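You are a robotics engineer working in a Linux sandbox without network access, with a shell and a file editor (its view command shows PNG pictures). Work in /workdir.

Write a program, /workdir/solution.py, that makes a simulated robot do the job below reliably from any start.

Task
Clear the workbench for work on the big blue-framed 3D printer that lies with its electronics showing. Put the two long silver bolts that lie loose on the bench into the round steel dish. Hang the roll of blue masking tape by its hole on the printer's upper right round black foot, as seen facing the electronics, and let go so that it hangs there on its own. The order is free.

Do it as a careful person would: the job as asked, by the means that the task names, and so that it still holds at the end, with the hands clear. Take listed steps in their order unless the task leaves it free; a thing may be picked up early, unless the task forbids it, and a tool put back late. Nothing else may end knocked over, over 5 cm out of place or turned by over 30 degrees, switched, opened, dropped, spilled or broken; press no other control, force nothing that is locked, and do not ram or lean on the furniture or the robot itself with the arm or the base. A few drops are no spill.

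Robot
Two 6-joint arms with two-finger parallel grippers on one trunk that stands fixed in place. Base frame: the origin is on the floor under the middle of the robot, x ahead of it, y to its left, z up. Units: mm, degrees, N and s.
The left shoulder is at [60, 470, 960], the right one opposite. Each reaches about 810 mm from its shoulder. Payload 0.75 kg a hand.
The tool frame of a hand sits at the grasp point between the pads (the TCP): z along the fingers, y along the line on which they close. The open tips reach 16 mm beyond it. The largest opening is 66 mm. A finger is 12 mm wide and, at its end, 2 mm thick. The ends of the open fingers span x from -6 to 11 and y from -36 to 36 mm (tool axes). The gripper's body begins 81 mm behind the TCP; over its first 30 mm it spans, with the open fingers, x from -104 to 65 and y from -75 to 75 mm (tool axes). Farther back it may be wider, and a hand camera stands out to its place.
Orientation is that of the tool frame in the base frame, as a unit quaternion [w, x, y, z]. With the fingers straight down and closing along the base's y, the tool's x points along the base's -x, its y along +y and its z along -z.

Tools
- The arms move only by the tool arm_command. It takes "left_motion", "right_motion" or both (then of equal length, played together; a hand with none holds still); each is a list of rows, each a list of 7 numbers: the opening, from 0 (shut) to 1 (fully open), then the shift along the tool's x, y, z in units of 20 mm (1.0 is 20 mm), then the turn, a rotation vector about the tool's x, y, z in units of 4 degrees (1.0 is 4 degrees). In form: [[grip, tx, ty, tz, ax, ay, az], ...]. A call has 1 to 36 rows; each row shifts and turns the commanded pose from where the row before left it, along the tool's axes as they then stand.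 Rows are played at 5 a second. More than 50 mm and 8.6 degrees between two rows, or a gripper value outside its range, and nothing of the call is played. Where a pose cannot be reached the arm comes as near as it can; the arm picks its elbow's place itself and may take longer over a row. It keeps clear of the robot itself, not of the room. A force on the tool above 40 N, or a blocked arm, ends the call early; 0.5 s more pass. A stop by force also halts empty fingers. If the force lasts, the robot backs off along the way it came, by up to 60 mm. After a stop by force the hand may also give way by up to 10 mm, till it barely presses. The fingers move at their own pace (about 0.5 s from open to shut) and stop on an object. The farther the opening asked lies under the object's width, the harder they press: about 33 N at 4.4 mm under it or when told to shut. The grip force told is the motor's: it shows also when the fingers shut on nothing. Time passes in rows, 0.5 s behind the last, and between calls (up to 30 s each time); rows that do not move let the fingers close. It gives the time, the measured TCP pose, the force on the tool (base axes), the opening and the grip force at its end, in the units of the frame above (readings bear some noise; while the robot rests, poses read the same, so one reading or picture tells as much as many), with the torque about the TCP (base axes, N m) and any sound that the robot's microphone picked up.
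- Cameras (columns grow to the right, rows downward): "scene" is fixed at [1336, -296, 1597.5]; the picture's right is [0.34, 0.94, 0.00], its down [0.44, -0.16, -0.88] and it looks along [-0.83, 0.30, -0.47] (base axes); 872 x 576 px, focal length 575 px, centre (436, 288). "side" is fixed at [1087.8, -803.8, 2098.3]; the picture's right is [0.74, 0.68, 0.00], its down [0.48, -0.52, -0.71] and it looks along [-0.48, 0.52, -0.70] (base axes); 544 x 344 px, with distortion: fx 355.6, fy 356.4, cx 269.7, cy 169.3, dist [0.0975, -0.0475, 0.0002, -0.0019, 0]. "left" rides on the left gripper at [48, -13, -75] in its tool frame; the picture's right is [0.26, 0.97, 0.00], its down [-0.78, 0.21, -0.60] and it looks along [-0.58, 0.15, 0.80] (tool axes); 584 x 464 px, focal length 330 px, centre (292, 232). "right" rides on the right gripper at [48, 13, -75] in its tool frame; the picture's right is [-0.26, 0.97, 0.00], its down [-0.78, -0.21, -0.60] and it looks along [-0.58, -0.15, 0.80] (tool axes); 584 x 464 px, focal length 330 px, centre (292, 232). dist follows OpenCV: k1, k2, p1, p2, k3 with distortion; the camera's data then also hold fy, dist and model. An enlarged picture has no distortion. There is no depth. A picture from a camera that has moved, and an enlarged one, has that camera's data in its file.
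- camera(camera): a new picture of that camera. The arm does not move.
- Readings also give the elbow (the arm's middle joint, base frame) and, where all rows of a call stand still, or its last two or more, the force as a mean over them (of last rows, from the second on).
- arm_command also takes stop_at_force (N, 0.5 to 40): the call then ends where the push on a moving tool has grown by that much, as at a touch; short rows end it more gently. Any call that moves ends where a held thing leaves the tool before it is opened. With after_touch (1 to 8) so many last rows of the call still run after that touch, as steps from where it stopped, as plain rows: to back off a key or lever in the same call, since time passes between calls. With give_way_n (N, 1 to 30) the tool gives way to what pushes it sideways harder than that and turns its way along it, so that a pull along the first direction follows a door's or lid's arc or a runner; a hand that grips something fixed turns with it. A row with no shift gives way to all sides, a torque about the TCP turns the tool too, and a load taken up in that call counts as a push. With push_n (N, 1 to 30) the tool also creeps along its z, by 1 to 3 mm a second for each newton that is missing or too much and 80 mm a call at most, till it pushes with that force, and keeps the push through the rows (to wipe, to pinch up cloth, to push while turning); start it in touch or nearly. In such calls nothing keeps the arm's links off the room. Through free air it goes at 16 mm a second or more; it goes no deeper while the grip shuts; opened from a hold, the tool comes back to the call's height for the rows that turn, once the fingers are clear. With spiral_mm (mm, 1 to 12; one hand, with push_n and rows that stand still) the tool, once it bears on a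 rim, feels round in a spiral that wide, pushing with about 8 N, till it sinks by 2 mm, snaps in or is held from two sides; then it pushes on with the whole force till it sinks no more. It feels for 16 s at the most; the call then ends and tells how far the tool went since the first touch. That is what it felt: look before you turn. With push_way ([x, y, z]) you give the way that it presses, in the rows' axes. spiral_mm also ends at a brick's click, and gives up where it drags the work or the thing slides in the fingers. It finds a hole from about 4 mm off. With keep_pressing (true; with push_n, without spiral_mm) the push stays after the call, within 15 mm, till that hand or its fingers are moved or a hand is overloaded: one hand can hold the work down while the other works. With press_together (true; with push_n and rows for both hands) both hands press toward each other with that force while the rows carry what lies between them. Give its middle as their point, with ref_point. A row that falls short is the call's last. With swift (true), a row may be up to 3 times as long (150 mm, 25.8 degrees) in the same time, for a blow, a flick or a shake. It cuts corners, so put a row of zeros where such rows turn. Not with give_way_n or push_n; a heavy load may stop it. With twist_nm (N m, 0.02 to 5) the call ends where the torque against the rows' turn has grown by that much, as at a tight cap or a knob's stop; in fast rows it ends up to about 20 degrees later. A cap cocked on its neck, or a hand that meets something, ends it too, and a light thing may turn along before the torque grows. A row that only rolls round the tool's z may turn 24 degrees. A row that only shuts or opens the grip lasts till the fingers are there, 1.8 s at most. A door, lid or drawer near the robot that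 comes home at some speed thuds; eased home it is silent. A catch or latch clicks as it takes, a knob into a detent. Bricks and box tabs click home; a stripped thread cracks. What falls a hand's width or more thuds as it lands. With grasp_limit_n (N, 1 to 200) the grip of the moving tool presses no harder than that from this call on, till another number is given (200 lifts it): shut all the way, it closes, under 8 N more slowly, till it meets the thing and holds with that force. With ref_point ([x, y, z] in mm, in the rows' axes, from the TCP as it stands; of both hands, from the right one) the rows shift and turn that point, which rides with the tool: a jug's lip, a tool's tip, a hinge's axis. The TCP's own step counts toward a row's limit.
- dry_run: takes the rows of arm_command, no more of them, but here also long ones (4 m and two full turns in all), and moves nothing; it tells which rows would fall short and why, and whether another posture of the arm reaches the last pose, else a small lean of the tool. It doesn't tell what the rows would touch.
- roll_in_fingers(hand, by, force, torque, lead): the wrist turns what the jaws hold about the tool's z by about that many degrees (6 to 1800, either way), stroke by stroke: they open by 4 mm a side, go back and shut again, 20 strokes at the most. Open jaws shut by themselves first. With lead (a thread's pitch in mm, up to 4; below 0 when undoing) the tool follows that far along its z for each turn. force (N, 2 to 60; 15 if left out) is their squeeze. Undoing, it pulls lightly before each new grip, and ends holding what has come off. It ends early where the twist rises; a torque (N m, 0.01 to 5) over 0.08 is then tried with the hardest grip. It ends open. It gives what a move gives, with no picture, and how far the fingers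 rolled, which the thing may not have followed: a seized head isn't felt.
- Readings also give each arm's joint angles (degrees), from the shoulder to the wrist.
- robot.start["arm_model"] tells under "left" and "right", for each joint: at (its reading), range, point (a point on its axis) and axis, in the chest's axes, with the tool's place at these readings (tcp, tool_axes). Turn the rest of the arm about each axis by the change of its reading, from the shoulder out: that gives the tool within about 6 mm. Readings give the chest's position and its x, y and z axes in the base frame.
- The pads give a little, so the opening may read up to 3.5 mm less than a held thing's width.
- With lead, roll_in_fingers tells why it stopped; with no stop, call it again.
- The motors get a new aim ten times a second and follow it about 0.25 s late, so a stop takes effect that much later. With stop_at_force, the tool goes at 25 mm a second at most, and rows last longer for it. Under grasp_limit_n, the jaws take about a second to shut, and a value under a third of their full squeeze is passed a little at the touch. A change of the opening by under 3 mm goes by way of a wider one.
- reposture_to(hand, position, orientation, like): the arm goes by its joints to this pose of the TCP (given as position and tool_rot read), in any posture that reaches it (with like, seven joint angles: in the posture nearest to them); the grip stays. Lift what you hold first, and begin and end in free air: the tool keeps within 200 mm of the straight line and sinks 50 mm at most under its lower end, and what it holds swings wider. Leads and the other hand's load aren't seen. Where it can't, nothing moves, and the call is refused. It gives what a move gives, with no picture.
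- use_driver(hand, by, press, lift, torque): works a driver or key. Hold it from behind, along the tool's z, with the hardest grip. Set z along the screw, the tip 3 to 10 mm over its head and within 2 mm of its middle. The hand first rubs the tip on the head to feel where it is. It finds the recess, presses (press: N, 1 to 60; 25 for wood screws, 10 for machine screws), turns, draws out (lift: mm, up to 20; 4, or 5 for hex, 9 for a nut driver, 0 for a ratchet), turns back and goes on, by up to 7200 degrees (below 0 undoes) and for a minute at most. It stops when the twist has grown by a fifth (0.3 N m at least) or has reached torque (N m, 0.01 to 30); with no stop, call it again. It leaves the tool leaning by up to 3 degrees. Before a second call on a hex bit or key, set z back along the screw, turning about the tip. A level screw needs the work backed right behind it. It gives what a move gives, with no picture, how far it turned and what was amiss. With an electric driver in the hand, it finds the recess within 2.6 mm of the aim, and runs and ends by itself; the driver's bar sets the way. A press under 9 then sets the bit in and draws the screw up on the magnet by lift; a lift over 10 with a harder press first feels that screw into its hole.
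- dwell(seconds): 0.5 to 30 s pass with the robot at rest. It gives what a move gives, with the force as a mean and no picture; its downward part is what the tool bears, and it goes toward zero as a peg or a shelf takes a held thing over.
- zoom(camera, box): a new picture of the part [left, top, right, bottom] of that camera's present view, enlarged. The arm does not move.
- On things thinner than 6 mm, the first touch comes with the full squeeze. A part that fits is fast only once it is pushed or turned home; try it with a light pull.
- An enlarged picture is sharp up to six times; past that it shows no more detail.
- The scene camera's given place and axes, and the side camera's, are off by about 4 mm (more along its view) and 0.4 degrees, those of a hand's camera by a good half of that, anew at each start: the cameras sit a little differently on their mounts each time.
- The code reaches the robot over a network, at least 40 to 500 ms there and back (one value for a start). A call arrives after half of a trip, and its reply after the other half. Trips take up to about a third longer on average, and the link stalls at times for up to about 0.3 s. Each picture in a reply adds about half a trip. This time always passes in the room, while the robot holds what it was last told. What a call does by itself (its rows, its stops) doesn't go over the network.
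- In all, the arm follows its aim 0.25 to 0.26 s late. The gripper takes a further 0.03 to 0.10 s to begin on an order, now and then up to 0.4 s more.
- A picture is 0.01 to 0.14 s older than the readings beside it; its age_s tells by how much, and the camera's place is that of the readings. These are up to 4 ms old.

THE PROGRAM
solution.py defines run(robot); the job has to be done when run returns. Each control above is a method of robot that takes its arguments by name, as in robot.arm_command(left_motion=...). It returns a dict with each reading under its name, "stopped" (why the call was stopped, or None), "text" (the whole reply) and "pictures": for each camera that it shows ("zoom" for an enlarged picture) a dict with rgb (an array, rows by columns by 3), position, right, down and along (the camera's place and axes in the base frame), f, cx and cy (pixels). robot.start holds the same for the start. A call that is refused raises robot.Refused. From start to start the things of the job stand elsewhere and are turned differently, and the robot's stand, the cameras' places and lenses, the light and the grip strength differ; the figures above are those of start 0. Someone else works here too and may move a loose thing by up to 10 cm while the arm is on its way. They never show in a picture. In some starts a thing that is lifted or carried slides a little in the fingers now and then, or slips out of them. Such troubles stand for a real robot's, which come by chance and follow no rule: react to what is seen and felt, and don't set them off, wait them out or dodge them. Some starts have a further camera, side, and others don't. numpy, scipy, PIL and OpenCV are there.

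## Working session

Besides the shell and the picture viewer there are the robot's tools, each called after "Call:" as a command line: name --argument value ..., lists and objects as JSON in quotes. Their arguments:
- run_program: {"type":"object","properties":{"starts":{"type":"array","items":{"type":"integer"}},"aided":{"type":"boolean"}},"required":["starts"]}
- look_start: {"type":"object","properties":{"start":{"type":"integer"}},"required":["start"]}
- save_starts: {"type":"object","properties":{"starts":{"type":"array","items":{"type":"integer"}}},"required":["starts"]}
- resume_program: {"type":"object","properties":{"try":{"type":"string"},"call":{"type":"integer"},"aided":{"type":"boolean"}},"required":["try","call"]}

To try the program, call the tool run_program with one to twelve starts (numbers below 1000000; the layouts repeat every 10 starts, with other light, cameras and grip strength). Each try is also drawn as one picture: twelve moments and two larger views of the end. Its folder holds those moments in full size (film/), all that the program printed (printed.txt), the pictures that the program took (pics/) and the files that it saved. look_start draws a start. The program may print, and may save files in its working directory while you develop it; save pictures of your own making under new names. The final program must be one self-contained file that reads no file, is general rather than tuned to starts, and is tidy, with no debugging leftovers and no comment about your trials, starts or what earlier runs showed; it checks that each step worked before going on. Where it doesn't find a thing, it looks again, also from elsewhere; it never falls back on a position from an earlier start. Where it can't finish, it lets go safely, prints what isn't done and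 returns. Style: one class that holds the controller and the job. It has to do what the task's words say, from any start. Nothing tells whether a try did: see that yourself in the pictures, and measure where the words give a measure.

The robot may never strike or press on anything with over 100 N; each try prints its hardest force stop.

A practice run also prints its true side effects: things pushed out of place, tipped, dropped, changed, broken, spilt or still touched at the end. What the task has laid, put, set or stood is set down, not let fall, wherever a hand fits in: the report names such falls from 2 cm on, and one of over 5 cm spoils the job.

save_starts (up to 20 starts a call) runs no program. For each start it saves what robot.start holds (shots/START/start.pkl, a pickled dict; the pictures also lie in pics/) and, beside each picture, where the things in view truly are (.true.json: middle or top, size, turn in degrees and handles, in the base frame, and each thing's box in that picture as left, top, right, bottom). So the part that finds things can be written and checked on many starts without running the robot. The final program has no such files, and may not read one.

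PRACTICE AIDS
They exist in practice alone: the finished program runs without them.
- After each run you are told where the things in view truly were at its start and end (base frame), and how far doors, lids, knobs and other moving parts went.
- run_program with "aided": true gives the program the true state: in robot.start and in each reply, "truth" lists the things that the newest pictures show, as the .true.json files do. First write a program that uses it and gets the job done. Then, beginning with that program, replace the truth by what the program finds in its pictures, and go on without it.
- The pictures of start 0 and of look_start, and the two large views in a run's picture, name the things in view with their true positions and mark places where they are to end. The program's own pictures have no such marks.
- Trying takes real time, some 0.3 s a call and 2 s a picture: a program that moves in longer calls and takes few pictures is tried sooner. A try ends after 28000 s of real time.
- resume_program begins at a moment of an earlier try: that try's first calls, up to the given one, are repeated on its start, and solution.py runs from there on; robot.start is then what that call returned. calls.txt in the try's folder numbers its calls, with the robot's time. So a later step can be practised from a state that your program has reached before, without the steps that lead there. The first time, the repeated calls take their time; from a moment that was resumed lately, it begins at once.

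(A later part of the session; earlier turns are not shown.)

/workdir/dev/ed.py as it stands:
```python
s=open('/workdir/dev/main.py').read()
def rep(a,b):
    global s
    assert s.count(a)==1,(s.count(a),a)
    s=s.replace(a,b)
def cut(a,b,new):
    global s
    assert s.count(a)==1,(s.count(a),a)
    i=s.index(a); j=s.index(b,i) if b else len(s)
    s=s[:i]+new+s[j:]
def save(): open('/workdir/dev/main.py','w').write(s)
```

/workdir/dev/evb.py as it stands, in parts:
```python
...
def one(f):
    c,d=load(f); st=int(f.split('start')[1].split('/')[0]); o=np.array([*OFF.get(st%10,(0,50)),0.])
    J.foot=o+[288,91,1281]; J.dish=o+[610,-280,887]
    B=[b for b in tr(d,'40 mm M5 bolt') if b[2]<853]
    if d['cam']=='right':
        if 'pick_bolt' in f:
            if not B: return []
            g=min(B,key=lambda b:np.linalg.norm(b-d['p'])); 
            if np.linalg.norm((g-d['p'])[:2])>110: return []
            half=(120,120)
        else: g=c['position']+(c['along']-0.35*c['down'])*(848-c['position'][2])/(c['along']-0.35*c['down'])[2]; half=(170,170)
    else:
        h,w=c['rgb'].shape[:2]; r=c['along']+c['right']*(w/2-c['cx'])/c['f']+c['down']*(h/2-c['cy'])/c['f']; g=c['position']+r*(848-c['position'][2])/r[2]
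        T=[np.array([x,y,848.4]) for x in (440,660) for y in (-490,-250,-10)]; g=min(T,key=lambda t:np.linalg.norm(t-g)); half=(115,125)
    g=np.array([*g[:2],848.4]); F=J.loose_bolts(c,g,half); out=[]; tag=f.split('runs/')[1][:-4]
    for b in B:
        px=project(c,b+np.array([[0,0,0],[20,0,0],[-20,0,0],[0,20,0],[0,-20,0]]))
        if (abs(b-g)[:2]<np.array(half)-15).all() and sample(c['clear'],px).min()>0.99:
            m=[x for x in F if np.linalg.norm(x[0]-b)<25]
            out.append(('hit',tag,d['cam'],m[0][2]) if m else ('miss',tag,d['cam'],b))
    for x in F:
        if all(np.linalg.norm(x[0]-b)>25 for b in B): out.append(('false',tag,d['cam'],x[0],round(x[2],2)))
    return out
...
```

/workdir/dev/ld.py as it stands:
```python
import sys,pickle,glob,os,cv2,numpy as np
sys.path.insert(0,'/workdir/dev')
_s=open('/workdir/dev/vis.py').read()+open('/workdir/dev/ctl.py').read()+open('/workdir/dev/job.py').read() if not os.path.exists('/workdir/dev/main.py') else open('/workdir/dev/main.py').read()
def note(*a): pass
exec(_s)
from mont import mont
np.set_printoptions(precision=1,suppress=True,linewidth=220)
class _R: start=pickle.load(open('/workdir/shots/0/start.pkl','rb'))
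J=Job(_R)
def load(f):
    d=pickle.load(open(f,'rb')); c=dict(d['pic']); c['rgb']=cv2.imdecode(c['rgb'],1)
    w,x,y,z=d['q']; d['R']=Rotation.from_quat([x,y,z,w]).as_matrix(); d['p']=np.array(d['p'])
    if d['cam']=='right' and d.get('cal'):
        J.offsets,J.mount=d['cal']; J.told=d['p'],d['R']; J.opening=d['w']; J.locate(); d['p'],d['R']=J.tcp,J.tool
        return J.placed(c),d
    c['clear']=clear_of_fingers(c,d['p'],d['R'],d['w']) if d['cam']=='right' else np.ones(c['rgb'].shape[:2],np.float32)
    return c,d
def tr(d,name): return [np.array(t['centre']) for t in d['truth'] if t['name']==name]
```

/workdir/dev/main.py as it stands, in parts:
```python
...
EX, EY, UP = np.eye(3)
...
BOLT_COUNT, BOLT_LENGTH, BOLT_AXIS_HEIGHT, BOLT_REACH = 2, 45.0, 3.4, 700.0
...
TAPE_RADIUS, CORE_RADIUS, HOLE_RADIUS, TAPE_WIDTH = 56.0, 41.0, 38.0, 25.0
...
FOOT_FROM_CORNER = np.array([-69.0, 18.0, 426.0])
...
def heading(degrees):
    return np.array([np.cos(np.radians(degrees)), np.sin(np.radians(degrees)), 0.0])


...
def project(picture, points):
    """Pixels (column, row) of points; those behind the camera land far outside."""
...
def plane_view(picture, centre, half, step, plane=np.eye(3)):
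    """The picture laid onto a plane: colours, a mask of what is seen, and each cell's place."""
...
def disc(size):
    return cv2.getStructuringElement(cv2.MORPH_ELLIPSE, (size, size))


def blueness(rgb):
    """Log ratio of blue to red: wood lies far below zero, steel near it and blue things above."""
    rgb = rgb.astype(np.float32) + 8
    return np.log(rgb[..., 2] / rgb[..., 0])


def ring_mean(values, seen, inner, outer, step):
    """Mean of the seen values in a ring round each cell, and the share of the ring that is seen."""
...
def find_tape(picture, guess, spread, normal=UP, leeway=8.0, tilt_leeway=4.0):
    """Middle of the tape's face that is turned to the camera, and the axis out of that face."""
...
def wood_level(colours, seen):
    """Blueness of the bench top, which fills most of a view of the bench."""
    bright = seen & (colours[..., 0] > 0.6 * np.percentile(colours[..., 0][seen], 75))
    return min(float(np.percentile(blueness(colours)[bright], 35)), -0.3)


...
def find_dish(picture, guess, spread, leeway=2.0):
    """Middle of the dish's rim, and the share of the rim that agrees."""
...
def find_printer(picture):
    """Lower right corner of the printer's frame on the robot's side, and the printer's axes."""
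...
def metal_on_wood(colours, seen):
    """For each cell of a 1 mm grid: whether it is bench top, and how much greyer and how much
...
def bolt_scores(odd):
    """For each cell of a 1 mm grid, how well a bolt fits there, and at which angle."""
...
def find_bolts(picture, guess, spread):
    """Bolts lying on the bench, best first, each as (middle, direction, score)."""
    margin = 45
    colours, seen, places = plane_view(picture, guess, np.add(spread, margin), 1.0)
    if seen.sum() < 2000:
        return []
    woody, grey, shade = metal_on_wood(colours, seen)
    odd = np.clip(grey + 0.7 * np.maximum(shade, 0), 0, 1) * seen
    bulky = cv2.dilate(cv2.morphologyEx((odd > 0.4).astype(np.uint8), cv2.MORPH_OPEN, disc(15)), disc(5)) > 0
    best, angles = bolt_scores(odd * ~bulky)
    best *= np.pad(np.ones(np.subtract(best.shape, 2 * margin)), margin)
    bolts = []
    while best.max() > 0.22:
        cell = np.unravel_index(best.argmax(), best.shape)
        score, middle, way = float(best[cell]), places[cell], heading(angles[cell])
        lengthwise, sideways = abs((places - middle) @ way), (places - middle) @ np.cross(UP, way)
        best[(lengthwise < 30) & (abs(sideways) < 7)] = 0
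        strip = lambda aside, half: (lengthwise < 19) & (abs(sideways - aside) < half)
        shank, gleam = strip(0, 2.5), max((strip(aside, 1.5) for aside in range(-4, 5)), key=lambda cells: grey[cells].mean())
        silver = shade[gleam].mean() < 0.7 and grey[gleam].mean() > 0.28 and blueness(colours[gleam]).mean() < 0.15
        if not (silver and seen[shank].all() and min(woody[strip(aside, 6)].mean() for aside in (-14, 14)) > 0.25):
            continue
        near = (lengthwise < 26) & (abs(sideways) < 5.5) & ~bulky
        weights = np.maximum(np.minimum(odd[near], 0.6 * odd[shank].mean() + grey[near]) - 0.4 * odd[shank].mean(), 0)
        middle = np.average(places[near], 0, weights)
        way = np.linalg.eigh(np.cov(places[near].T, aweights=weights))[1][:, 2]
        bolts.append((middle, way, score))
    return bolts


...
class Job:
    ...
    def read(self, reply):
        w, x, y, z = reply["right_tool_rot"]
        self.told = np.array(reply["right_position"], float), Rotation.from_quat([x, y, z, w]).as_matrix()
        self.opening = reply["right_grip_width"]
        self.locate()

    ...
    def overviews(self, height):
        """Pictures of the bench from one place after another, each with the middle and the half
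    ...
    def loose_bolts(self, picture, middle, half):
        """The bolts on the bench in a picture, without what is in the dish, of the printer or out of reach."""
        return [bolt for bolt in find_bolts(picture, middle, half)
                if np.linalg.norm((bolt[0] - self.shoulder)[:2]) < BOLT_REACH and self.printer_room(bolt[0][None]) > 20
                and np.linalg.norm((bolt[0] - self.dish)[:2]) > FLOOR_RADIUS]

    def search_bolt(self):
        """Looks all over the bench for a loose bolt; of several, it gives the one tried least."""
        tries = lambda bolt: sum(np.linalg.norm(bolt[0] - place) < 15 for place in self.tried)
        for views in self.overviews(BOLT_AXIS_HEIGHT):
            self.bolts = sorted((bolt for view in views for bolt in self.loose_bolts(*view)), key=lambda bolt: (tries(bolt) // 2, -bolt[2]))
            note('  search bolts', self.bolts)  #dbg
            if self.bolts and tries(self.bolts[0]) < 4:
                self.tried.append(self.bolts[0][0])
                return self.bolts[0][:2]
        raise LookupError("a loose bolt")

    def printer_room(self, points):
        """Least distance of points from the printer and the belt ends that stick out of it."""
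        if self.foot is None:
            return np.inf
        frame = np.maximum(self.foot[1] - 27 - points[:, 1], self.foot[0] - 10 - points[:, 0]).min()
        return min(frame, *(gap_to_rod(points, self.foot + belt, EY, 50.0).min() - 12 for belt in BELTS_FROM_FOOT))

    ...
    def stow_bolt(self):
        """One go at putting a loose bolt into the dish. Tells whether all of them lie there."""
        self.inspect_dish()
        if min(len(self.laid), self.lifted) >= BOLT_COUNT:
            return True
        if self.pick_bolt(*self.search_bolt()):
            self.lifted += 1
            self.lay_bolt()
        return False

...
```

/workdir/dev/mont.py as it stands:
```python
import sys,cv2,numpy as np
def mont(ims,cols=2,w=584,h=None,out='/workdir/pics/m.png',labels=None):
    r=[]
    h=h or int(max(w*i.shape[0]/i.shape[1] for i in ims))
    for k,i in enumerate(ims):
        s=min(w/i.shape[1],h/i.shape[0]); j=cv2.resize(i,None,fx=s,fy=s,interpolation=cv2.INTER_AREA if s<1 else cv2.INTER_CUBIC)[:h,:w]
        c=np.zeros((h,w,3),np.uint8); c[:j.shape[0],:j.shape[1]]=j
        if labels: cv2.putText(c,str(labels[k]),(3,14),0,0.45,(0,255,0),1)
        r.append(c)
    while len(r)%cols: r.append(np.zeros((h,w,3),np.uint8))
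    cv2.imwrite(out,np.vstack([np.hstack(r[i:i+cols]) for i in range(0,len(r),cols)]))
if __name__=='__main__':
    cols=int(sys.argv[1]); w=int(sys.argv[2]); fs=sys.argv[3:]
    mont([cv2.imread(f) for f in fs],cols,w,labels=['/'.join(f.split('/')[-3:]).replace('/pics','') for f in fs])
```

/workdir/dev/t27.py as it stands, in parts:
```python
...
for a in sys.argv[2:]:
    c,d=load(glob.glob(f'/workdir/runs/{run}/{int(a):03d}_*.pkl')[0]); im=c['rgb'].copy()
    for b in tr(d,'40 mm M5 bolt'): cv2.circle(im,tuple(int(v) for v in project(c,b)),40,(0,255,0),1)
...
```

View /workdir/pics/m1.png

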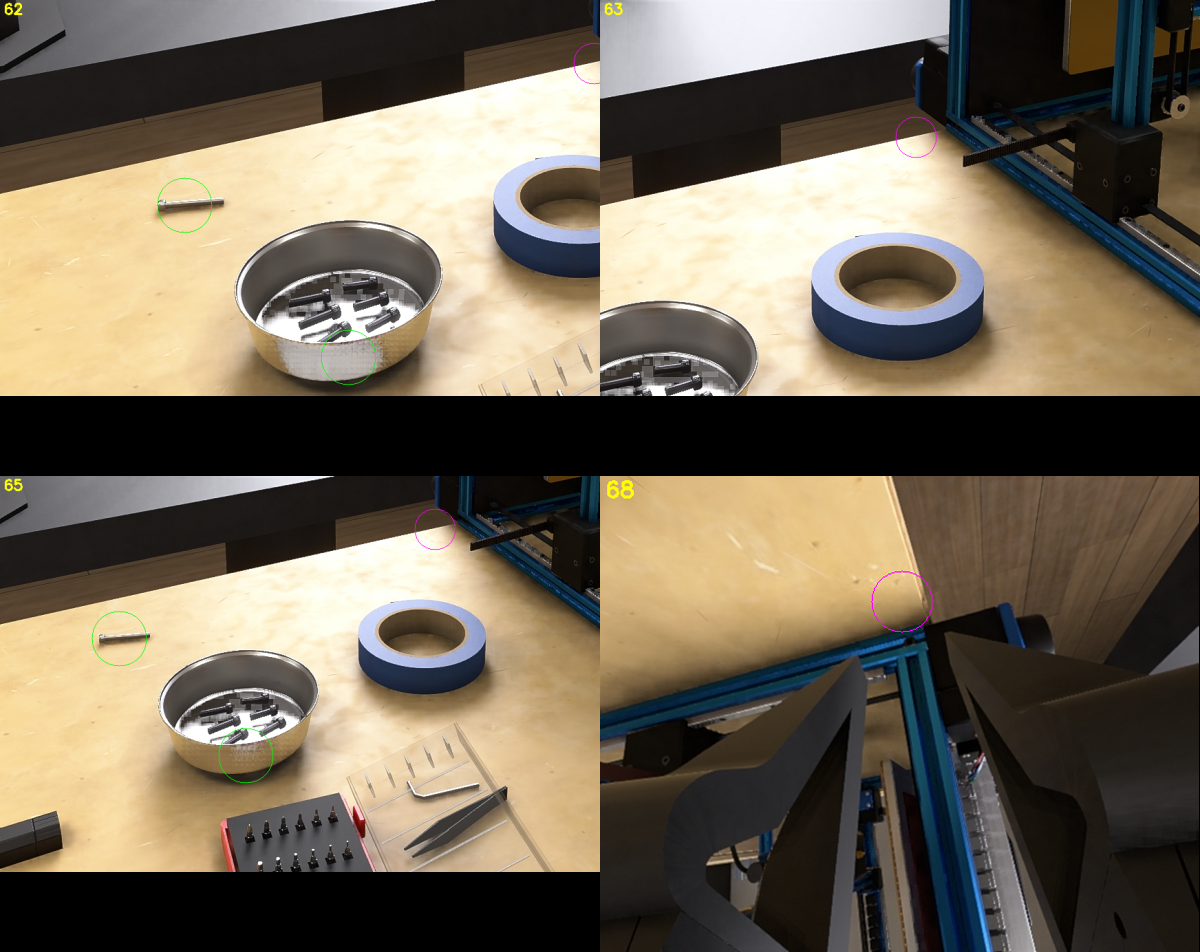

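View /workdir/pics/m.png

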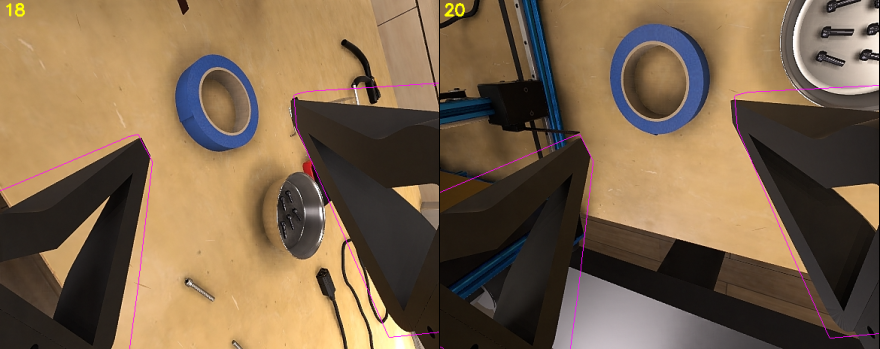

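```bash
cd /workdir/dev; cat evb.py; cat > t28.py <<'EOF'
from ld import *
import ld
run=sys.argv[1]; ims=[]
for a in sys.argv[2:]:
    c,d=load(glob.glob(f'/workdir/runs/{run}/{int(a):03d}_*.pkl')[0])
    for b in tr(d,'40 mm M5 bolt')+[np.array([402,44,848.])]:
        if b[2]>855: continue
        px=project(c,b)
        if not (0<px[0]<c['rgb'].shape[1] and 0<px[1]<c['rgb'].shape[0]): continue
        b=np.array([b[0],b[1],848.4])
        colours,seen,places=plane_view(c,b,70,1.0)
        woody,grey,shade=metal_on_wood(colours,seen); odd=np.clip(grey+0.7*np.maximum(shade,0),0,1)*seen
        bulky = cv2.dilate(cv2.morphologyEx((odd > 0.4).astype(np.uint8), cv2.MORPH_OPEN, disc(15)), disc(5)) > 0
        best,ang=bolt_scores(odd*~bulky)
        cell=np.unravel_index(best[55:86,55:86].argmax(),(31,31)); cell=(cell[0]+55,cell[1]+55)
        middle,way=places[cell],heading(ang[cell])
        lengthwise, sideways = abs((places - middle) @ way), (places - middle) @ np.cross(UP, way)
        strip = lambda aside, half: (lengthwise < 19) & (abs(sideways - aside) < half)
        shank, gleam = strip(0, 2.5), max((strip(aside, 1.5) for aside in range(-4, 5)), key=lambda cells: grey[cells].mean())
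        print(a,b,'score %.2f shade %.2f grey %.2f blue %.2f'%(best[cell],shade[gleam].mean(),grey[gleam].mean(),blueness(colours[gleam]).mean()),[round(woody[strip(s,6)].mean(),2) for s in (-14,14)],wood_level(colours,seen))
        g=lambda x:np.repeat((np.clip(x,0,1)*255).astype(np.uint8)[...,None],3,2)
        ims+= [colours,g(woody*1.),g(grey),g(odd),g(bulky*1.)]
mont([i[...,::-1] for i in ims],5,230)
EOF
python3 t28.py 014_start205 62 63 65 38
```

```text
from ld import *
from multiprocessing import Pool
OFF={0:(0,0),2:(0,0),5:(50,0),7:(50,100)}
def one(f):
    c,d=load(f); st=int(f.split('start')[1].split('/')[0]); o=np.array([*OFF.get(st%10,(0,50)),0.])
    J.foot=o+[288,91,1281]; J.dish=o+[610,-280,887]
    B=[b for b in tr(d,'40 mm M5 bolt') if b[2]<853]
    if d['cam']=='right':
        if 'pick_bolt' in f:
            if not B: return []
            g=min(B,key=lambda b:np.linalg.norm(b-d['p'])); 
            if np.linalg.norm((g-d['p'])[:2])>110: return []
            half=(120,120)
        else: g=c['position']+(c['along']-0.35*c['down'])*(848-c['position'][2])/(c['along']-0.35*c['down'])[2]; half=(170,170)
    else:
        h,w=c['rgb'].shape[:2]; r=c['along']+c['right']*(w/2-c['cx'])/c['f']+c['down']*(h/2-c['cy'])/c['f']; g=c['position']+r*(848-c['position'][2])/r[2]
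        T=[np.array([x,y,848.4]) for x in (440,660) for y in (-490,-250,-10)]; g=min(T,key=lambda t:np.linalg.norm(t-g)); half=(115,125)
    g=np.array([*g[:2],848.4]); F=J.loose_bolts(c,g,half); out=[]; tag=f.split('runs/')[1][:-4]
    for b in B:
        px=project(c,b+np.array([[0,0,0],[20,0,0],[-20,0,0],[0,20,0],[0,-20,0]]))
        if (abs(b-g)[:2]<np.array(half)-15).all() and sample(c['clear'],px).min()>0.99:
            m=[x for x in F if np.linalg.norm(x[0]-b)<25]
            out.append(('hit',tag,d['cam'],m[0][2]) if m else ('miss',tag,d['cam'],b))
    for x in F:
        if all(np.linalg.norm(x[0]-b)>25 for b in B): out.append(('false',tag,d['cam'],x[0],round(x[2],2)))
    return out
if __name__=='__main__':
    fs=[f for p in sys.argv[1:] for f in glob.glob(f'/workdir/runs/{p}*/*.pkl') if 'overviews' in f or 'pick_bolt' in f]
    R=sum(Pool(os.cpu_count()).map(one,fs),[])
    for cam in ('scene','side','right'):
        h=[r[3] for r in R if r[0]=='hit' and r[2]==cam]; print(cam,'hits',len(h),np.round(np.percentile(h,[0,10,50]),2).tolist() if h else '')
    seen=set()
    for r in R:
        if r[0]!='hit':
            k=(r[0],r[1].split('/')[0],r[2],*np.round(r[3][:2]/20))
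            if k not in seen: print(*r)
            seen.add(k)
62 [ 475.  -329.   848.4] score 0.06 shade 0.30 grey 0.19 blue -0.38 [np.float64(0.62), np.float64(1.0)] -0.3877655565738678
62 [402.   44.  848.4] score 0.10 shade -0.19 grey 0.30 blue -0.20 [np.float64(0.41), np.float64(0.28)] -0.3
63 [402.   44.  848.4] score 0.26 shade -0.45 grey 0.47 blue -0.20 [np.float64(0.84), np.float64(1.0)] -0.3
65 [ 475.  -329.   848.4] score 0.06 shade 0.31 grey 0.20 blue -0.37 [np.float64(0.61), np.float64(1.0)] -0.3879719376564026
65 [402.   44.  848.4] score 0.26 shade -0.49 grey 0.52 blue -0.18 [np.float64(0.83), np.float64(1.0)] -0.3
38 [ 475.  -329.   848.4] score 0.06 shade 0.30 grey 0.19 blue -0.38 [np.float64(0.62), np.float64(1.0)] -0.3898398280143738
38 [ 480.  -294.   848.4] score 0.43 shade 0.08 grey 0.82 blue -0.05 [np.float64(0.59), np.float64(1.0)] -0.33569130301475525
38 [402.   44.  848.4] score 0.09 shade -0.18 grey 0.30 blue -0.20 [np.float64(0.41), np.float64(0.28)] -0.3
```

View /workdir/pics/m.png

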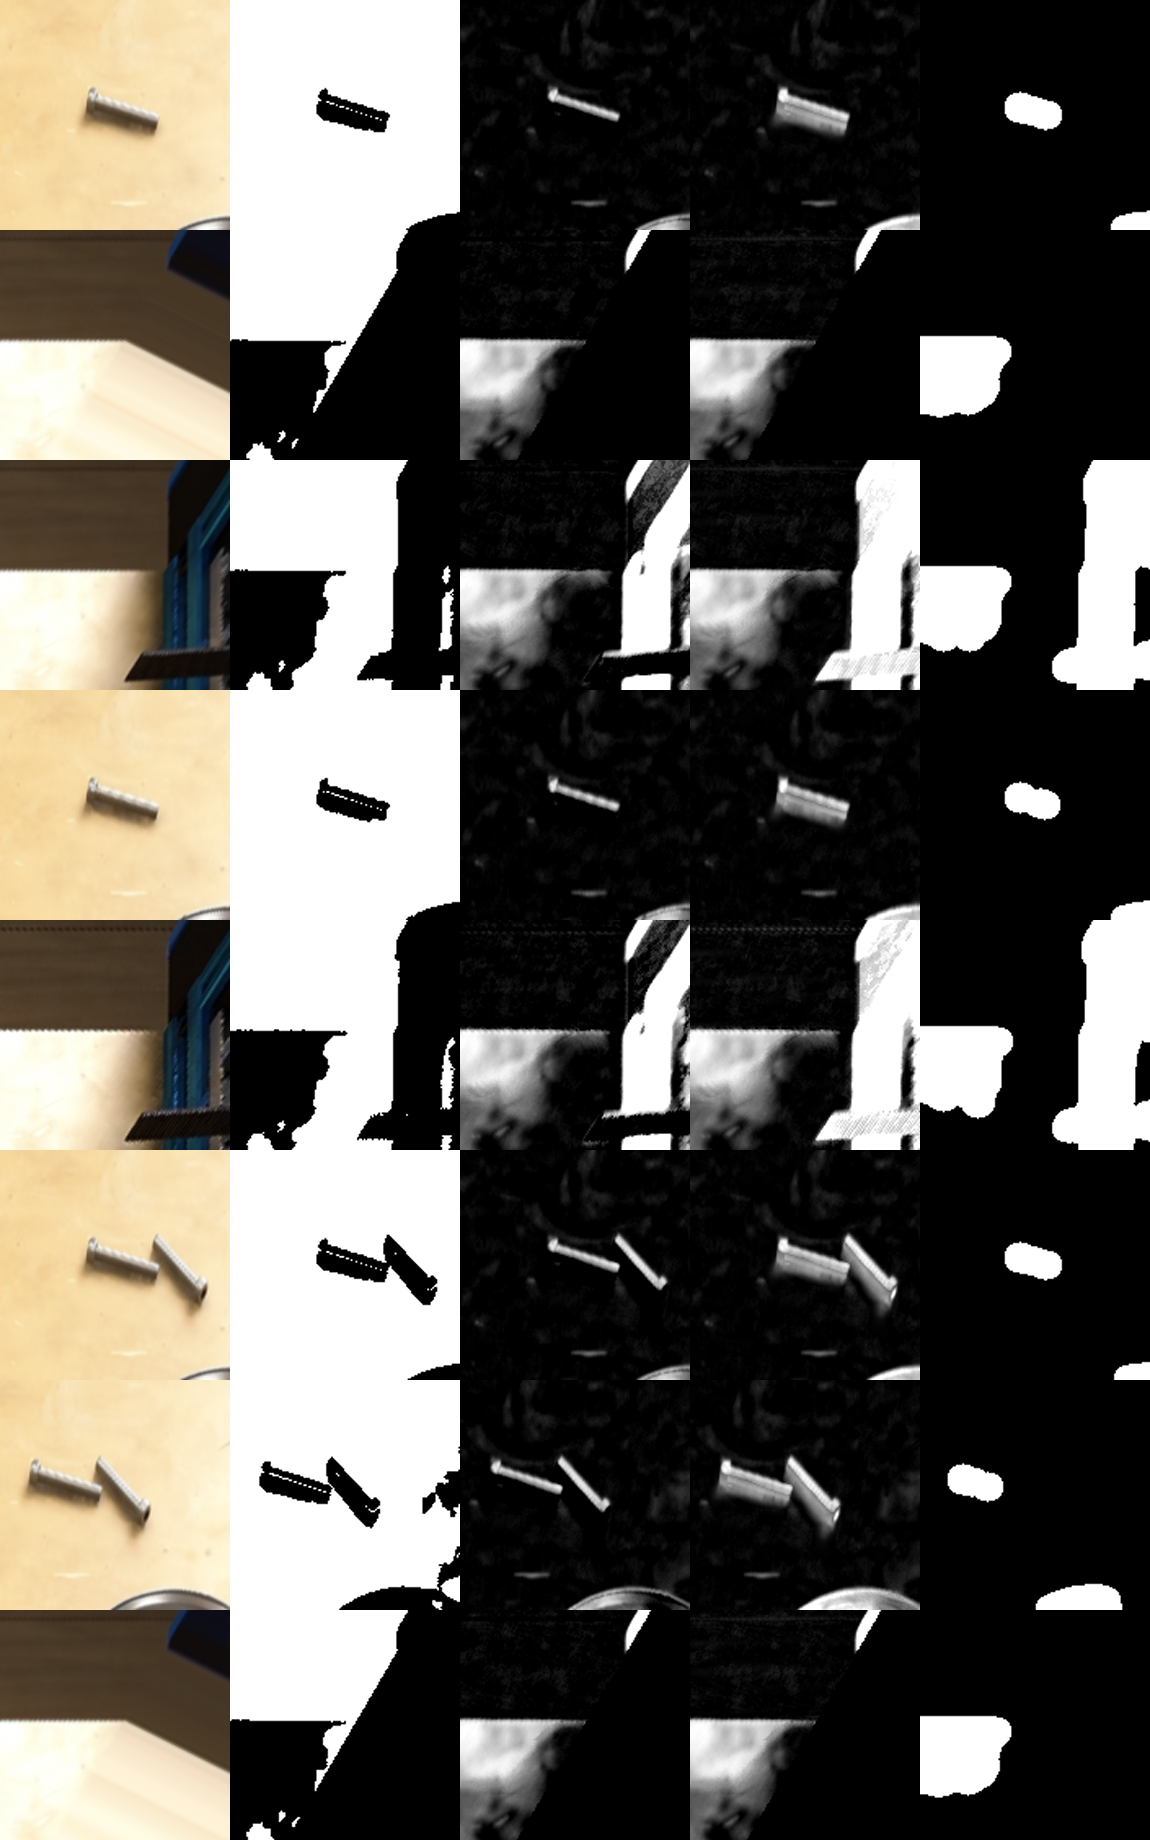

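```bash
cd /workdir; cat > /tmp/e3.py <<'EOF'
exec(open('/workdir/dev/ed.py').read())
rep("cv2.MORPH_OPEN, disc(15)), disc(5))", "cv2.MORPH_OPEN, disc(19)), disc(5))")
rep("silver = shade[gleam].mean() < 0.7", "note('   cand', middle, score, shade[gleam].mean()) if 0 else None  #dbg\n        silver = -0.35 < shade[gleam].mean() < 0.7")
cut("    def search_bolt(self):", "    def printer_room(", '''    def search_bolt(self):
        """Looks all over the bench for a loose bolt. A find counts half as much for each go at its
        place that has come to nothing."""
        worth = lambda bolt: bolt[2] * 0.5 ** sum(np.linalg.norm(bolt[0] - place) < 15 for place in self.tried)
        for views in self.overviews(BOLT_AXIS_HEIGHT):
            self.bolts = sorted((bolt for view in views for bolt in self.loose_bolts(*view)), key=worth, reverse=True)
            note('  search bolts', self.bolts)  #dbg
            if self.bolts and worth(self.bolts[0]) > 0.16:
                self.tried.append(self.bolts[0][0])
                return self.bolts[0][:2]
        self.tried = []
        raise LookupError("a loose bolt")

''')
rep("""            self.lifted += 1
""", """            self.lifted += 1
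            self.tried.pop()
""")
save()
EOF
python3 /tmp/e3.py; cd dev; nproc; time python3 evb.py 014 013_start10 013_start102 013_start27 012_start10 011 010
```

```text
2
scene hits 226 [0.36, 0.52, 0.68]
side hits 5 [0.59, 0.6, 0.66]
right hits 78 [0.5, 0.58, 0.66]
real	5m6.807s
user	10m1.444s
sys	0m6.003s
```

```bash
cd /workdir/dev; grep -c -E "^  tape None" ../runs/01[1-4]*/log.txt | tr '\n' ' '; cat > t29.py <<'EOF'
from ld import *
import ld
c,d=load(glob.glob('/workdir/runs/014_start201/018*')[0]); guess=np.array([570,-50,870.])
print(c['position'],c['along']*100)
colours, seen, places = plane_view(c, guess, 170., 2.0)
blue = np.clip(blueness(colours), -0.3, 0.2) * 2 + 0.6
face, share = ring_mean(blue, seen, CORE_RADIUS + 2, TAPE_RADIUS - 2, 2.0)
core, _ = ring_mean(blue, seen, CORE_RADIUS - 8, CORE_RADIUS - 1, 2.0)
score = np.where(share > 0.2, (face - core) * np.minimum(share + 0.5, 1.0), 0.0)[30:-30, 30:-30]
print(score.max(), places[30:-30, 30:-30][np.unravel_index(score.argmax(), score.shape)])
ft=ld.fit_outline
def f(*a):
    r=ft(*a); print(r); return r
ld.fit_outline=f
print(find_tape(c,guess,(110,110),UP,15.,15.))
for dz in (-20,-10,10,20): print(dz,find_tape(c,guess+[0,0,dz],(110,110),UP,15.,15.))
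EOF
python3 t29.py
```

```text
../runs/011_start16/log.txt:0 ../runs/011_start5/log.txt:0 ../runs/011_start7/log.txt:0 ../runs/012_start10/log.txt:0 ../runs/012_start102/log.txt:1 ../runs/012_start103/log.txt:0 ../runs/012_start17/log.txt:0 ../runs/012_start27/log.txt:0 ../runs/012_start7/log.txt:0 ../runs/013_start10/log.txt:0 ../runs/013_start102/log.txt:0 ../runs/013_start17/log.txt:0 ../runs/013_start27/log.txt:0 ../runs/014_start201/log.txt:1 ../runs/014_start203/log.txt:0 ../runs/014_start204/log.txt:0 ../runs/014_start205/log.txt:0 ../runs/014_start206/log.txt:0 ../runs/014_start207/log.txt:0 ../runs/014_start208/log.txt:0 ../runs/014_start209/log.txt:0 [ 367.9  -81.5 1073.6] [ 53.8 -21.3 -81.6]
0.33088595 [552. -74. 870.]
None
(array([579. , -76.2, 848.7]), array([ 0.1, -0.1,  1. ]), 1.0)
-20 (array([579. , -76.2, 848.7]), array([ 0.1, -0.1,  1. ]), 1.0)
(array([579. , -76.1, 848.8]), array([ 0.1, -0.1,  1. ]), 1.0)
-10 (array([579. , -76.1, 848.8]), array([ 0.1, -0.1,  1. ]), 1.0)
10 None
20 None
```

Call:
save_starts --starts '[300,311,322,333,344,355,366,377,388,399,400,411,422,433,444,455,466,477,488,499]'

```text
shots/300: start.pkl, pics/000_scene.true.json, pics/000_right.true.json, pics/000_left.true.json, pics/000_side.true.json
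shots/311: start.pkl, pics/000_scene.true.json, pics/000_right.true.json, pics/000_left.true.json, pics/000_side.true.json
shots/322: start.pkl, pics/000_scene.true.json, pics/000_right.true.json, pics/000_left.true.json, pics/000_side.true.json
shots/333: start.pkl, pics/000_scene.true.json, pics/000_right.true.json, pics/000_left.true.json, pics/000_side.true.json
shots/344: start.pkl, pics/000_scene.true.json, pics/000_right.true.json, pics/000_left.true.json, pics/000_side.true.json
shots/355: start.pkl, pics/000_scene.true.json, pics/000_right.true.json, pics/000_left.true.json, pics/000_side.true.json
shots/366: start.pkl, pics/000_scene.true.json, pics/000_right.true.json, pics/000_left.true.json, pics/000_side.true.json
shots/377: start.pkl, pics/000_scene.true.json, pics/000_right.true.json, pics/000_left.true.json, pics/000_side.true.json
shots/388: start.pkl, pics/000_scene.true.json, pics/000_right.true.json, pics/000_left.true.json, pics/000_side.true.json
shots/399: start.pkl, pics/000_scene.true.json, pics/000_right.true.json, pics/000_left.true.json, pics/000_side.true.json
shots/400: start.pkl, pics/000_scene.true.json, pics/000_right.true.json, pics/000_left.true.json, pics/000_side.true.json
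shots/411: start.pkl, pics/000_scene.true.json, pics/000_right.true.json, pics/000_left.true.json, pics/000_side.true.json
shots/422: start.pkl, pics/000_scene.true.json, pics/000_right.true.json, pics/000_left.true.json, pics/000_side.true.json
shots/433: start.pkl, pics/000_scene.true.json, pics/000_right.true.json, pics/000_left.true.json, pics/000_side.true.json
shots/444: start.pkl, pics/000_scene.true.json, pics/000_right.true.json, pics/000_left.true.json, pics/000_side.true.json
shots/455: start.pkl, pics/000_scene.true.json, pics/000_right.true.json, pics/000_left.true.json, pics/000_side.true.json
shots/466: start.pkl, pics/000_scene.true.json, pics/000_right.true.json, pics/000_left.true.json, pics/000_side.true.json
shots/477: start.pkl, pics/000_scene.true.json, pics/000_right.true.json, pics/000_left.true.json, pics/000_side.true.json
shots/488: start.pkl, pics/000_scene.true.json, pics/000_right.true.json, pics/000_left.true.json, pics/000_side.true.json
shots/499: start.pkl, pics/000_scene.true.json, pics/000_right.true.json, pics/000_left.true.json, pics/000_side.true.json
```

```bash
cd /workdir; python3 - <<'EOF'
exec(open('/workdir/dev/ed.py').read())
rep("""[30:-30, 30:-30]
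    if score.max() < 0.35:""","""[30:-30, 30:-30]
    if score.max() < 0.25:""")
save()
EOF
cat > dev/t30.py <<'EOF'
import pickle,glob,numpy as np
from scipy.spatial.transform import Rotation
np.set_printoptions(precision=2,suppress=True,linewidth=250)
for f in sorted(glob.glob('/workdir/shots/*/start.pkl'),key=lambda f:int(f.split('/')[3])):
    s=pickle.load(open(f,'rb')); P=s['pictures']; w,x,y,z=s['right_tool_rot']; R=Rotation.from_quat([x,y,z,w]).as_matrix(); r=P['right']
    print(f.split('/')[3], np.round(s['right_position']).astype(int), (R.T@(np.array(r['position'])-s['right_position'])).round().astype(int), R.T@r['along'], *[f"{k[:2]}:{p['rgb'].shape[1]}/{p['f']:.0f}{'D' if 'dist' in p else ''}" for k,p in P.items() if k!='left'], np.round(P['scene']['position']).astype(int), np.round(P['side']['position']).astype(int) if 'side' in P else '')
EOF
python3 dev/t30.py
```

```text
0 [ 300 -470 1158] [ 48  13 -75] [-0.58 -0.15  0.8 ] sc:872/575 ri:584/330 si:544/356D [1336 -296 1598] [1088 -804 2098]
1 [ 301 -470 1158] [ 48  12 -75] [-0.58 -0.15  0.8 ] sc:872/528 ri:584/330 si:544/457D [1207 -338 1512] [-360 -502 2243]
2 [ 301 -470 1158] [ 48  13 -75] [-0.58 -0.15  0.8 ] sc:872/611 ri:584/330 si:544/272D [1386 -263 1382] [ 476 -512 2110]
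3 [ 300 -470 1158] [ 47  12 -76] [-0.58 -0.15  0.8 ] sc:872/791 ri:584/330 si:544/263D [1606 -343 1593] [ 930 -478 1819]
4 [ 301 -470 1158] [ 48  12 -76] [-0.58 -0.15  0.8 ] sc:872/500 ri:584/330 si:544/270D [ 550 -819 1564] [ 899 -115 2030]
5 [ 301 -470 1158] [ 48  13 -76] [-0.58 -0.15  0.8 ] sc:872/678 ri:584/330 si:544/457D [ 1106 -1011  1666] [-202 -354 1949]
6 [ 300 -470 1158] [ 47  13 -76] [-0.58 -0.15  0.8 ] sc:872/552 ri:584/330 si:544/370D [1292  -72 1572] [ 977 -847 1946]
7 [ 301 -470 1158] [ 47  13 -76] [-0.58 -0.15  0.8 ] sc:872/553 ri:584/330 si:544/418D [1282 -369 1349] [-228 -476 1812]
8 [ 300 -470 1159] [ 48  13 -76] [-0.58 -0.15  0.8 ] sc:872/588 ri:584/330 si:544/264D [1329 -324 1410] [ 843 -639 1802]
9 [ 301 -470 1158] [ 48  13 -76] [-0.58 -0.15  0.8 ] sc:872/498 ri:584/330 si:544/272D [1108 -505 1544] [ 531 -600 1934]
10 [ 300 -470 1159] [ 48  12 -75] [-0.58 -0.15  0.8 ] sc:872/475 ri:584/330 si:544/304D [ 849 -889 1400] [1155 -227 1926]
11 [ 301 -470 1158] [ 47  13 -76] [-0.58 -0.15  0.8 ] sc:872/504 ri:584/330 si:544/457D [1142 -396 1579] [-236 -420 1898]
12 [ 301 -470 1158] [ 47  13 -76] [-0.58 -0.15  0.8 ] sc:872/482 ri:584/330 si:544/267D [ 617 -952 1383] [ 575 -645 1974]
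13 [ 300 -470 1158] [ 48  13 -76] [-0.58 -0.15  0.8 ] sc:872/542 ri:584/330 si:544/281D [1224 -393 1450] [ 918  -99 2048]
14 [ 301 -470 1158] [ 48  12 -76] [-0.58 -0.15  0.8 ] sc:872/456 ri:584/330 si:544/457D [ 914 -636 1585] [-271 -315 1947]
15 [ 301 -470 1158] [ 47  13 -76] [-0.58 -0.15  0.8 ] sc:872/469 ri:584/330 si:544/457D [1062 -614 1559] [-320 -249 1906]
16 [ 301 -470 1159] [ 48  13 -75] [-0.58 -0.15  0.8 ] sc:872/740 ri:584/330 si:544/457D [ 1064 -1049  1373] [1866 -300 2027]
17 [ 301 -470 1158] [ 48  12 -75] [-0.58 -0.15  0.8 ] sc:872/501 ri:584/330 si:544/361D [1149 -509 1471] [1025 -668 2119]
18 [ 300 -470 1159] [ 47  13 -75] [-0.58 -0.15  0.8 ] sc:872/521 ri:584/330 si:544/455D [1050 -689 1416] [-268 -266 2066]
19 [ 301 -470 1158] [ 48  13 -75] [-0.58 -0.15  0.8 ] sc:872/479 ri:584/330 si:544/322D [ 543 -878 1465] [1185 -178 1748]
300 [ 301 -470 1158] [ 47  13 -76] [-0.58 -0.15  0.8 ] sc:872/560 ri:584/330 si:544/267D [1209 -611 1380] [ 441 -530 2136]
311 [ 301 -470 1159] [ 47  12 -75] [-0.58 -0.15  0.8 ] sc:872/698 ri:584/330 si:544/402D [  673 -1162  1592] [-253 -178 2023]
322 [ 301 -470 1158] [ 47  13 -76] [-0.58 -0.15  0.8 ] sc:872/483 ri:584/330 si:544/416D [1060 -636 1593] [1500 -276 2010]
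333 [ 300 -470 1158] [ 47  13 -76] [-0.58 -0.15  0.8 ] sc:872/501 ri:584/330 si:544/407D [1118 -497 1535] [-342 -205 1978]
344 [ 301 -470 1158] [ 47  13 -76] [-0.58 -0.15  0.8 ] sc:872/714 ri:584/330 si:544/360D [-506 -527 1375] [-110 -574 1843]
355 [ 301 -470 1158] [ 48  12 -76] [-0.58 -0.15  0.8 ] sc:872/556 ri:584/330 si:544/457D [1313 -304 1435] [-567 -378 2120]
366 [ 301 -470 1158] [ 48  13 -76] [-0.58 -0.15  0.8 ] sc:872/485 ri:584/330 si:544/448D [1070 -550 1487] [ -27 -474 1981]
377 [ 301 -470 1158] [ 48  13 -76] [-0.58 -0.15  0.8 ] sc:872/582 ri:584/330 si:544/387D [1359 -208 1338] [1340 -612 1860]
388 [ 300 -470 1159] [ 47  13 -76] [-0.58 -0.15  0.8 ] sc:872/791 ri:584/330 si:544/307D [1630 -313 1708] [ 227 -684 1944]
399 [ 301 -470 1158] [ 47  12 -76] [-0.58 -0.15  0.8 ] sc:872/472 ri:584/330 si:544/404D [ 895 -715 1502] [1463 -232 1961]
400 [ 300 -470 1159] [ 47  13 -75] [-0.58 -0.15  0.8 ] sc:872/791 ri:584/330 si:544/275D [ -367 -1138  1669] [1017 -352 1989]
411 [ 301 -470 1159] [ 48  12 -76] [-0.58 -0.15  0.8 ] sc:872/677 ri:584/330 si:544/379D [  842 -1050  1722] [ 362 -728 2287]
422 [ 301 -470 1158] [ 47  13 -76] [-0.58 -0.15  0.8 ] sc:872/539 ri:584/330 si:544/266D [1190 -481 1606] [ 577 -753 1850]
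433 [ 301 -470 1158] [ 48  12 -76] [-0.58 -0.15  0.8 ] sc:872/570 ri:584/330 si:544/389D [1330 -152 1454] [1326 -187 2145]
444 [ 301 -470 1158] [ 47  12 -76] [-0.58 -0.15  0.8 ] sc:872/515 ri:584/330 si:544/406D [1172 -434 1446] [-220 -172 2050]
455 [ 301 -470 1158] [ 48  12 -76] [-0.58 -0.15  0.8 ] sc:872/719 ri:584/330 si:544/302D [1511 -536 1705] [ 482 -549 2009]
466 [ 301 -470 1159] [ 48  12 -75] [-0.58 -0.15  0.8 ] sc:872/565 ri:584/330 si:544/451D [1315 -194 1390] [-157 -282 2040]
477 [ 301 -470 1158] [ 48  13 -76] [-0.58 -0.15  0.8 ] sc:872/499 ri:584/330 si:544/284D [1159 -422 1596] [ 492 -762 1710]
488 [ 300 -470 1159] [ 49  13 -76] [-0.58 -0.16  0.8 ] sc:872/619 ri:584/330 si:544/426D [1321 -147 1629] [-281 -160 2100]
499 [ 301 -470 1158] [ 48  12 -76] [-0.58 -0.15  0.8 ] sc:872/577 ri:584/330 si:544/357D [1292 -256 1458] [1012 -672 2129]
```

```bash
cd /workdir/dev; cat > t31.py <<'EOF'
from ld import *
from multiprocessing import Pool
OFF={0:(0,0),2:(0,0),5:(50,0),7:(50,100)}
def one(f):
    s=pickle.load(open(f,'rb')); st=int(f.split('/')[3]); o=np.array([*OFF.get(st%10,(0,50)),0.]); out=[st]
    for cam in ('scene','side'):
        c=dict(s['pictures'][cam]); c['clear']=np.ones(c['rgb'].shape[:2],np.float32)
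        v,cover=find_printer(c); F=np.array([*v[:2],855])+FOOT_FROM_CORNER
        out+=[cam,(F-o-[288,91,1281])[:2].round().astype(int),round(v[2],1),round(cover,2)]
        if cam=='scene':
            t=find_tape(c,np.array([550,-250,870.]),(230,370),leeway=1.); d=find_dish(c,np.array([550,-250,887.]),(230,370),leeway=1.)
            out+=['T',t and ((t[0]-o-[570,-100,870])[:2].round().astype(int),round(t[2],2)),'D',d and ((d[0]-o-[610,-280,887])[:2].round().astype(int),round(float(d[1]),2))]
    return out
if __name__=='__main__':
    for r in Pool(2).map(one,sorted(glob.glob('/workdir/shots/*/start.pkl'),key=lambda f:int(f.split('/')[3]))): print(' '.join(str(x) for x in r).replace('array',''))
EOF
time python3 t31.py; python3 - <<'EOF'
import sys; sys.path.insert(0,'/workdir/dev')
from mont import mont
import cv2
mont([cv2.imread(f'/workdir/shots/{s}/pics/000_scene.png') for s in (344,400,311,4)],2,600)
EOF
```

```text
0 scene [11 11] -0.1 0.98 T (([ 5, 10]), 1.0) D (([ 7, 11]), 0.93) side [10  3] -0.3 0.93
1 scene [-8 12] 0.2 0.64 T (([-10,  10]), 1.0) D (([-8,  8]), 0.82) side [-2  9] -0.0 0.84
2 scene [13  5] -0.0 0.97 T (([6, 4]), 1.0) D (([9, 5]), 0.8) side [ 7 14] -0.2 0.82
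3 scene [-1  0] 0.5 0.62 T (([-5,  0]), 1.0) D (([ 0, -1]), 0.91) side [ 2 13] -0.2 0.89
4 scene [-1 -7] 0.2 0.97 T (([-2, -4]), 1.0) D (([-3, -2]), 0.92) side [10 13] 0.1 0.65
5 scene [ 3 10] -0.3 0.98 T (([1, 6]), 1.0) D (([2, 4]), 0.89) side [13  8] -0.4 0.59
6 scene [ 6 -7] 0.7 0.88 T (([-3, -3]), 1.0) D (([ 0, -1]), 0.93) side [4 6] -0.3 0.98
7 scene [ 4 -1] -0.0 0.84 T (([ 2, -2]), 1.0) D (([ 5, -2]), 0.97) side [ 6 10] -0.2 0.85
8 scene [-3  0] 0.7 0.97 T (([-3, -1]), 1.0) D (([ 2, -1]), 0.98) side [ 8 12] 0.7 0.88
9 scene [7 9] -0.2 0.72 T (([5, 3]), 1.0) D (([5, 1]), 0.93) side [5 8] -0.2 0.82
10 scene [ -6 -13] 0.4 0.88 T (([ -8, -11]), 0.98) D (([ -7, -11]), 0.85) side [ 2 15] -0.4 0.78
11 scene [-1  1] 0.5 0.69 T (([ 0, -1]), 1.0) D (([ 1, -2]), 0.97) side [3 9] 0.0 0.7
12 scene [ -4 -10] 0.4 0.89 T (([-3, -9]), 0.95) D (([-3, -8]), 0.63) side [11 18] -0.5 0.88
13 scene [ 0 -2] 0.2 0.62 T (([-4, -2]), 1.0) D (([-1, -1]), 0.93) side [ 2 12] 0.0 0.67
14 scene [-4 -6] 0.3 0.95 T (([-4, -5]), 1.0) D (([-4, -4]), 0.85) side [7 7] -0.3 0.64
15 scene [-10  -6] 0.3 0.98 T (([-10,  -7]), 1.0) D (([-8, -7]), 0.88) side [11 10] -0.1 0.67
16 scene [-1  6] 0.1 0.97 T (([0, 0]), 0.92) D (([ 1, -2]), 0.61) side [10 -2] 0.3 0.78
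17 scene [-1  0] 0.7 0.69 T (([-2, -2]), 1.0) D (([ 1, -4]), 0.93) side [ 4 11] -0.2 0.92
18 scene [-10  12] 0.2 0.97 T (([-10,   5]), 1.0) D (([-7,  2]), 0.92) side [ 6 17] 0.3 0.67
19 scene [ 3 -1] 0.2 0.96 T (([ 1, -7]), 1.0) D (([ 2, -7]), 0.81) side [16  2] 0.0 0.67
300 scene [ 0 -4] 0.1 0.7 T (([-2, -7]), 1.0) D (([ 4, -8]), 0.88) side [11 12] -0.3 0.83
311 scene [-4 20] -0.2 0.96 T (([-5,  6]), 1.0) D (([-4,  5]), 0.89) side [ 5 14] 0.5 0.75
322 scene [-4  2] 0.1 0.98 T (([-4, -2]), 1.0) D (([-3, -3]), 0.89) side [9 6] 0.2 0.76
333 scene [-6  3] 0.5 0.72 T (([-7,  1]), 1.0) D (([-4, -1]), 0.93) side [10 14] -0.0 0.7
344 scene [34 34] -0.4 0.66 T (([20, 18]), 1.0) D (([25, 15]), 0.59) side [2 9] -0.1 0.89
355 scene [1 4] 0.1 0.62 T (([-2,  2]), 1.0) D (([2, 2]), 0.94) side [-1 10] -0.1 0.72
366 scene [-1 27] -0.3 0.99 T (([-1, 15]), 1.0) D (([ 0, 12]), 0.9) side [3 8] -0.2 0.68
377 scene [-7 10] 0.3 0.82 T (([-8,  5]), 1.0) D (([-4,  4]), 0.86) side [4 9] -0.6 0.96
388 scene [-12   9] 0.8 0.67 T (([-10,   5]), 1.0) D (([-7,  3]), 1.0) side [ 5 16] 0.0 0.86
399 scene [-11  20] 0.2 0.97 T (([-9,  9]), 1.0) D (([-6,  7]), 0.91) side [ 4 13] -0.3 0.76
400 scene [ 0 -5] 0.2 0.69 T (([ 0, -4]), 1.0) D (([ 1, -3]), 0.77) side [ 8 22] -0.5 0.83
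411 scene [-1 -2] 0.9 0.98 T (([-2, -2]), 1.0) D (([-2, -3]), 0.88) side [5 5] 0.0 0.93
422 scene [ 4 -7] 0.2 0.74 T (([ 3, -7]), 1.0) D (([ 5, -6]), 0.93) side [3 7] -0.4 0.91
433 scene [13 -1] 0.1 0.95 T (([ 4, -1]), 1.0) D (([5, 0]), 0.93) side [ 5 15] -0.3 0.85
444 scene [-10  12] 0.2 0.64 T (([-12,   8]), 1.0) D (([-10,   6]), 0.93) side [11 16] 0.0 0.71
455 scene [12 -7] 0.2 0.72 T (([ 6, -4]), 1.0) D (([ 8, -3]), 0.9) side [10  9] -0.3 0.9
466 scene [-13  16] 0.6 0.94 T (([-17,   9]), 1.0) D (([-15,   5]), 0.74) side [ 9 13] 0.1 0.63
477 scene [-3  2] 0.1 0.69 T (([-4,  1]), 1.0) D (([-2,  0]), 0.88) side [10 17] 0.0 0.87
488 scene [4 1] 0.7 0.55 T (([-3,  3]), 1.0) D (([0, 2]), 0.94) side [15 14] 0.3 0.73
499 scene [-2 -1] 0.4 0.61 T (([-8,  0]), 1.0) D (([-4,  0]), 0.97) side [ 4 10] -0.1 0.97
real	0m6.478s
user	0m11.683s
sys	0m0.558s
```

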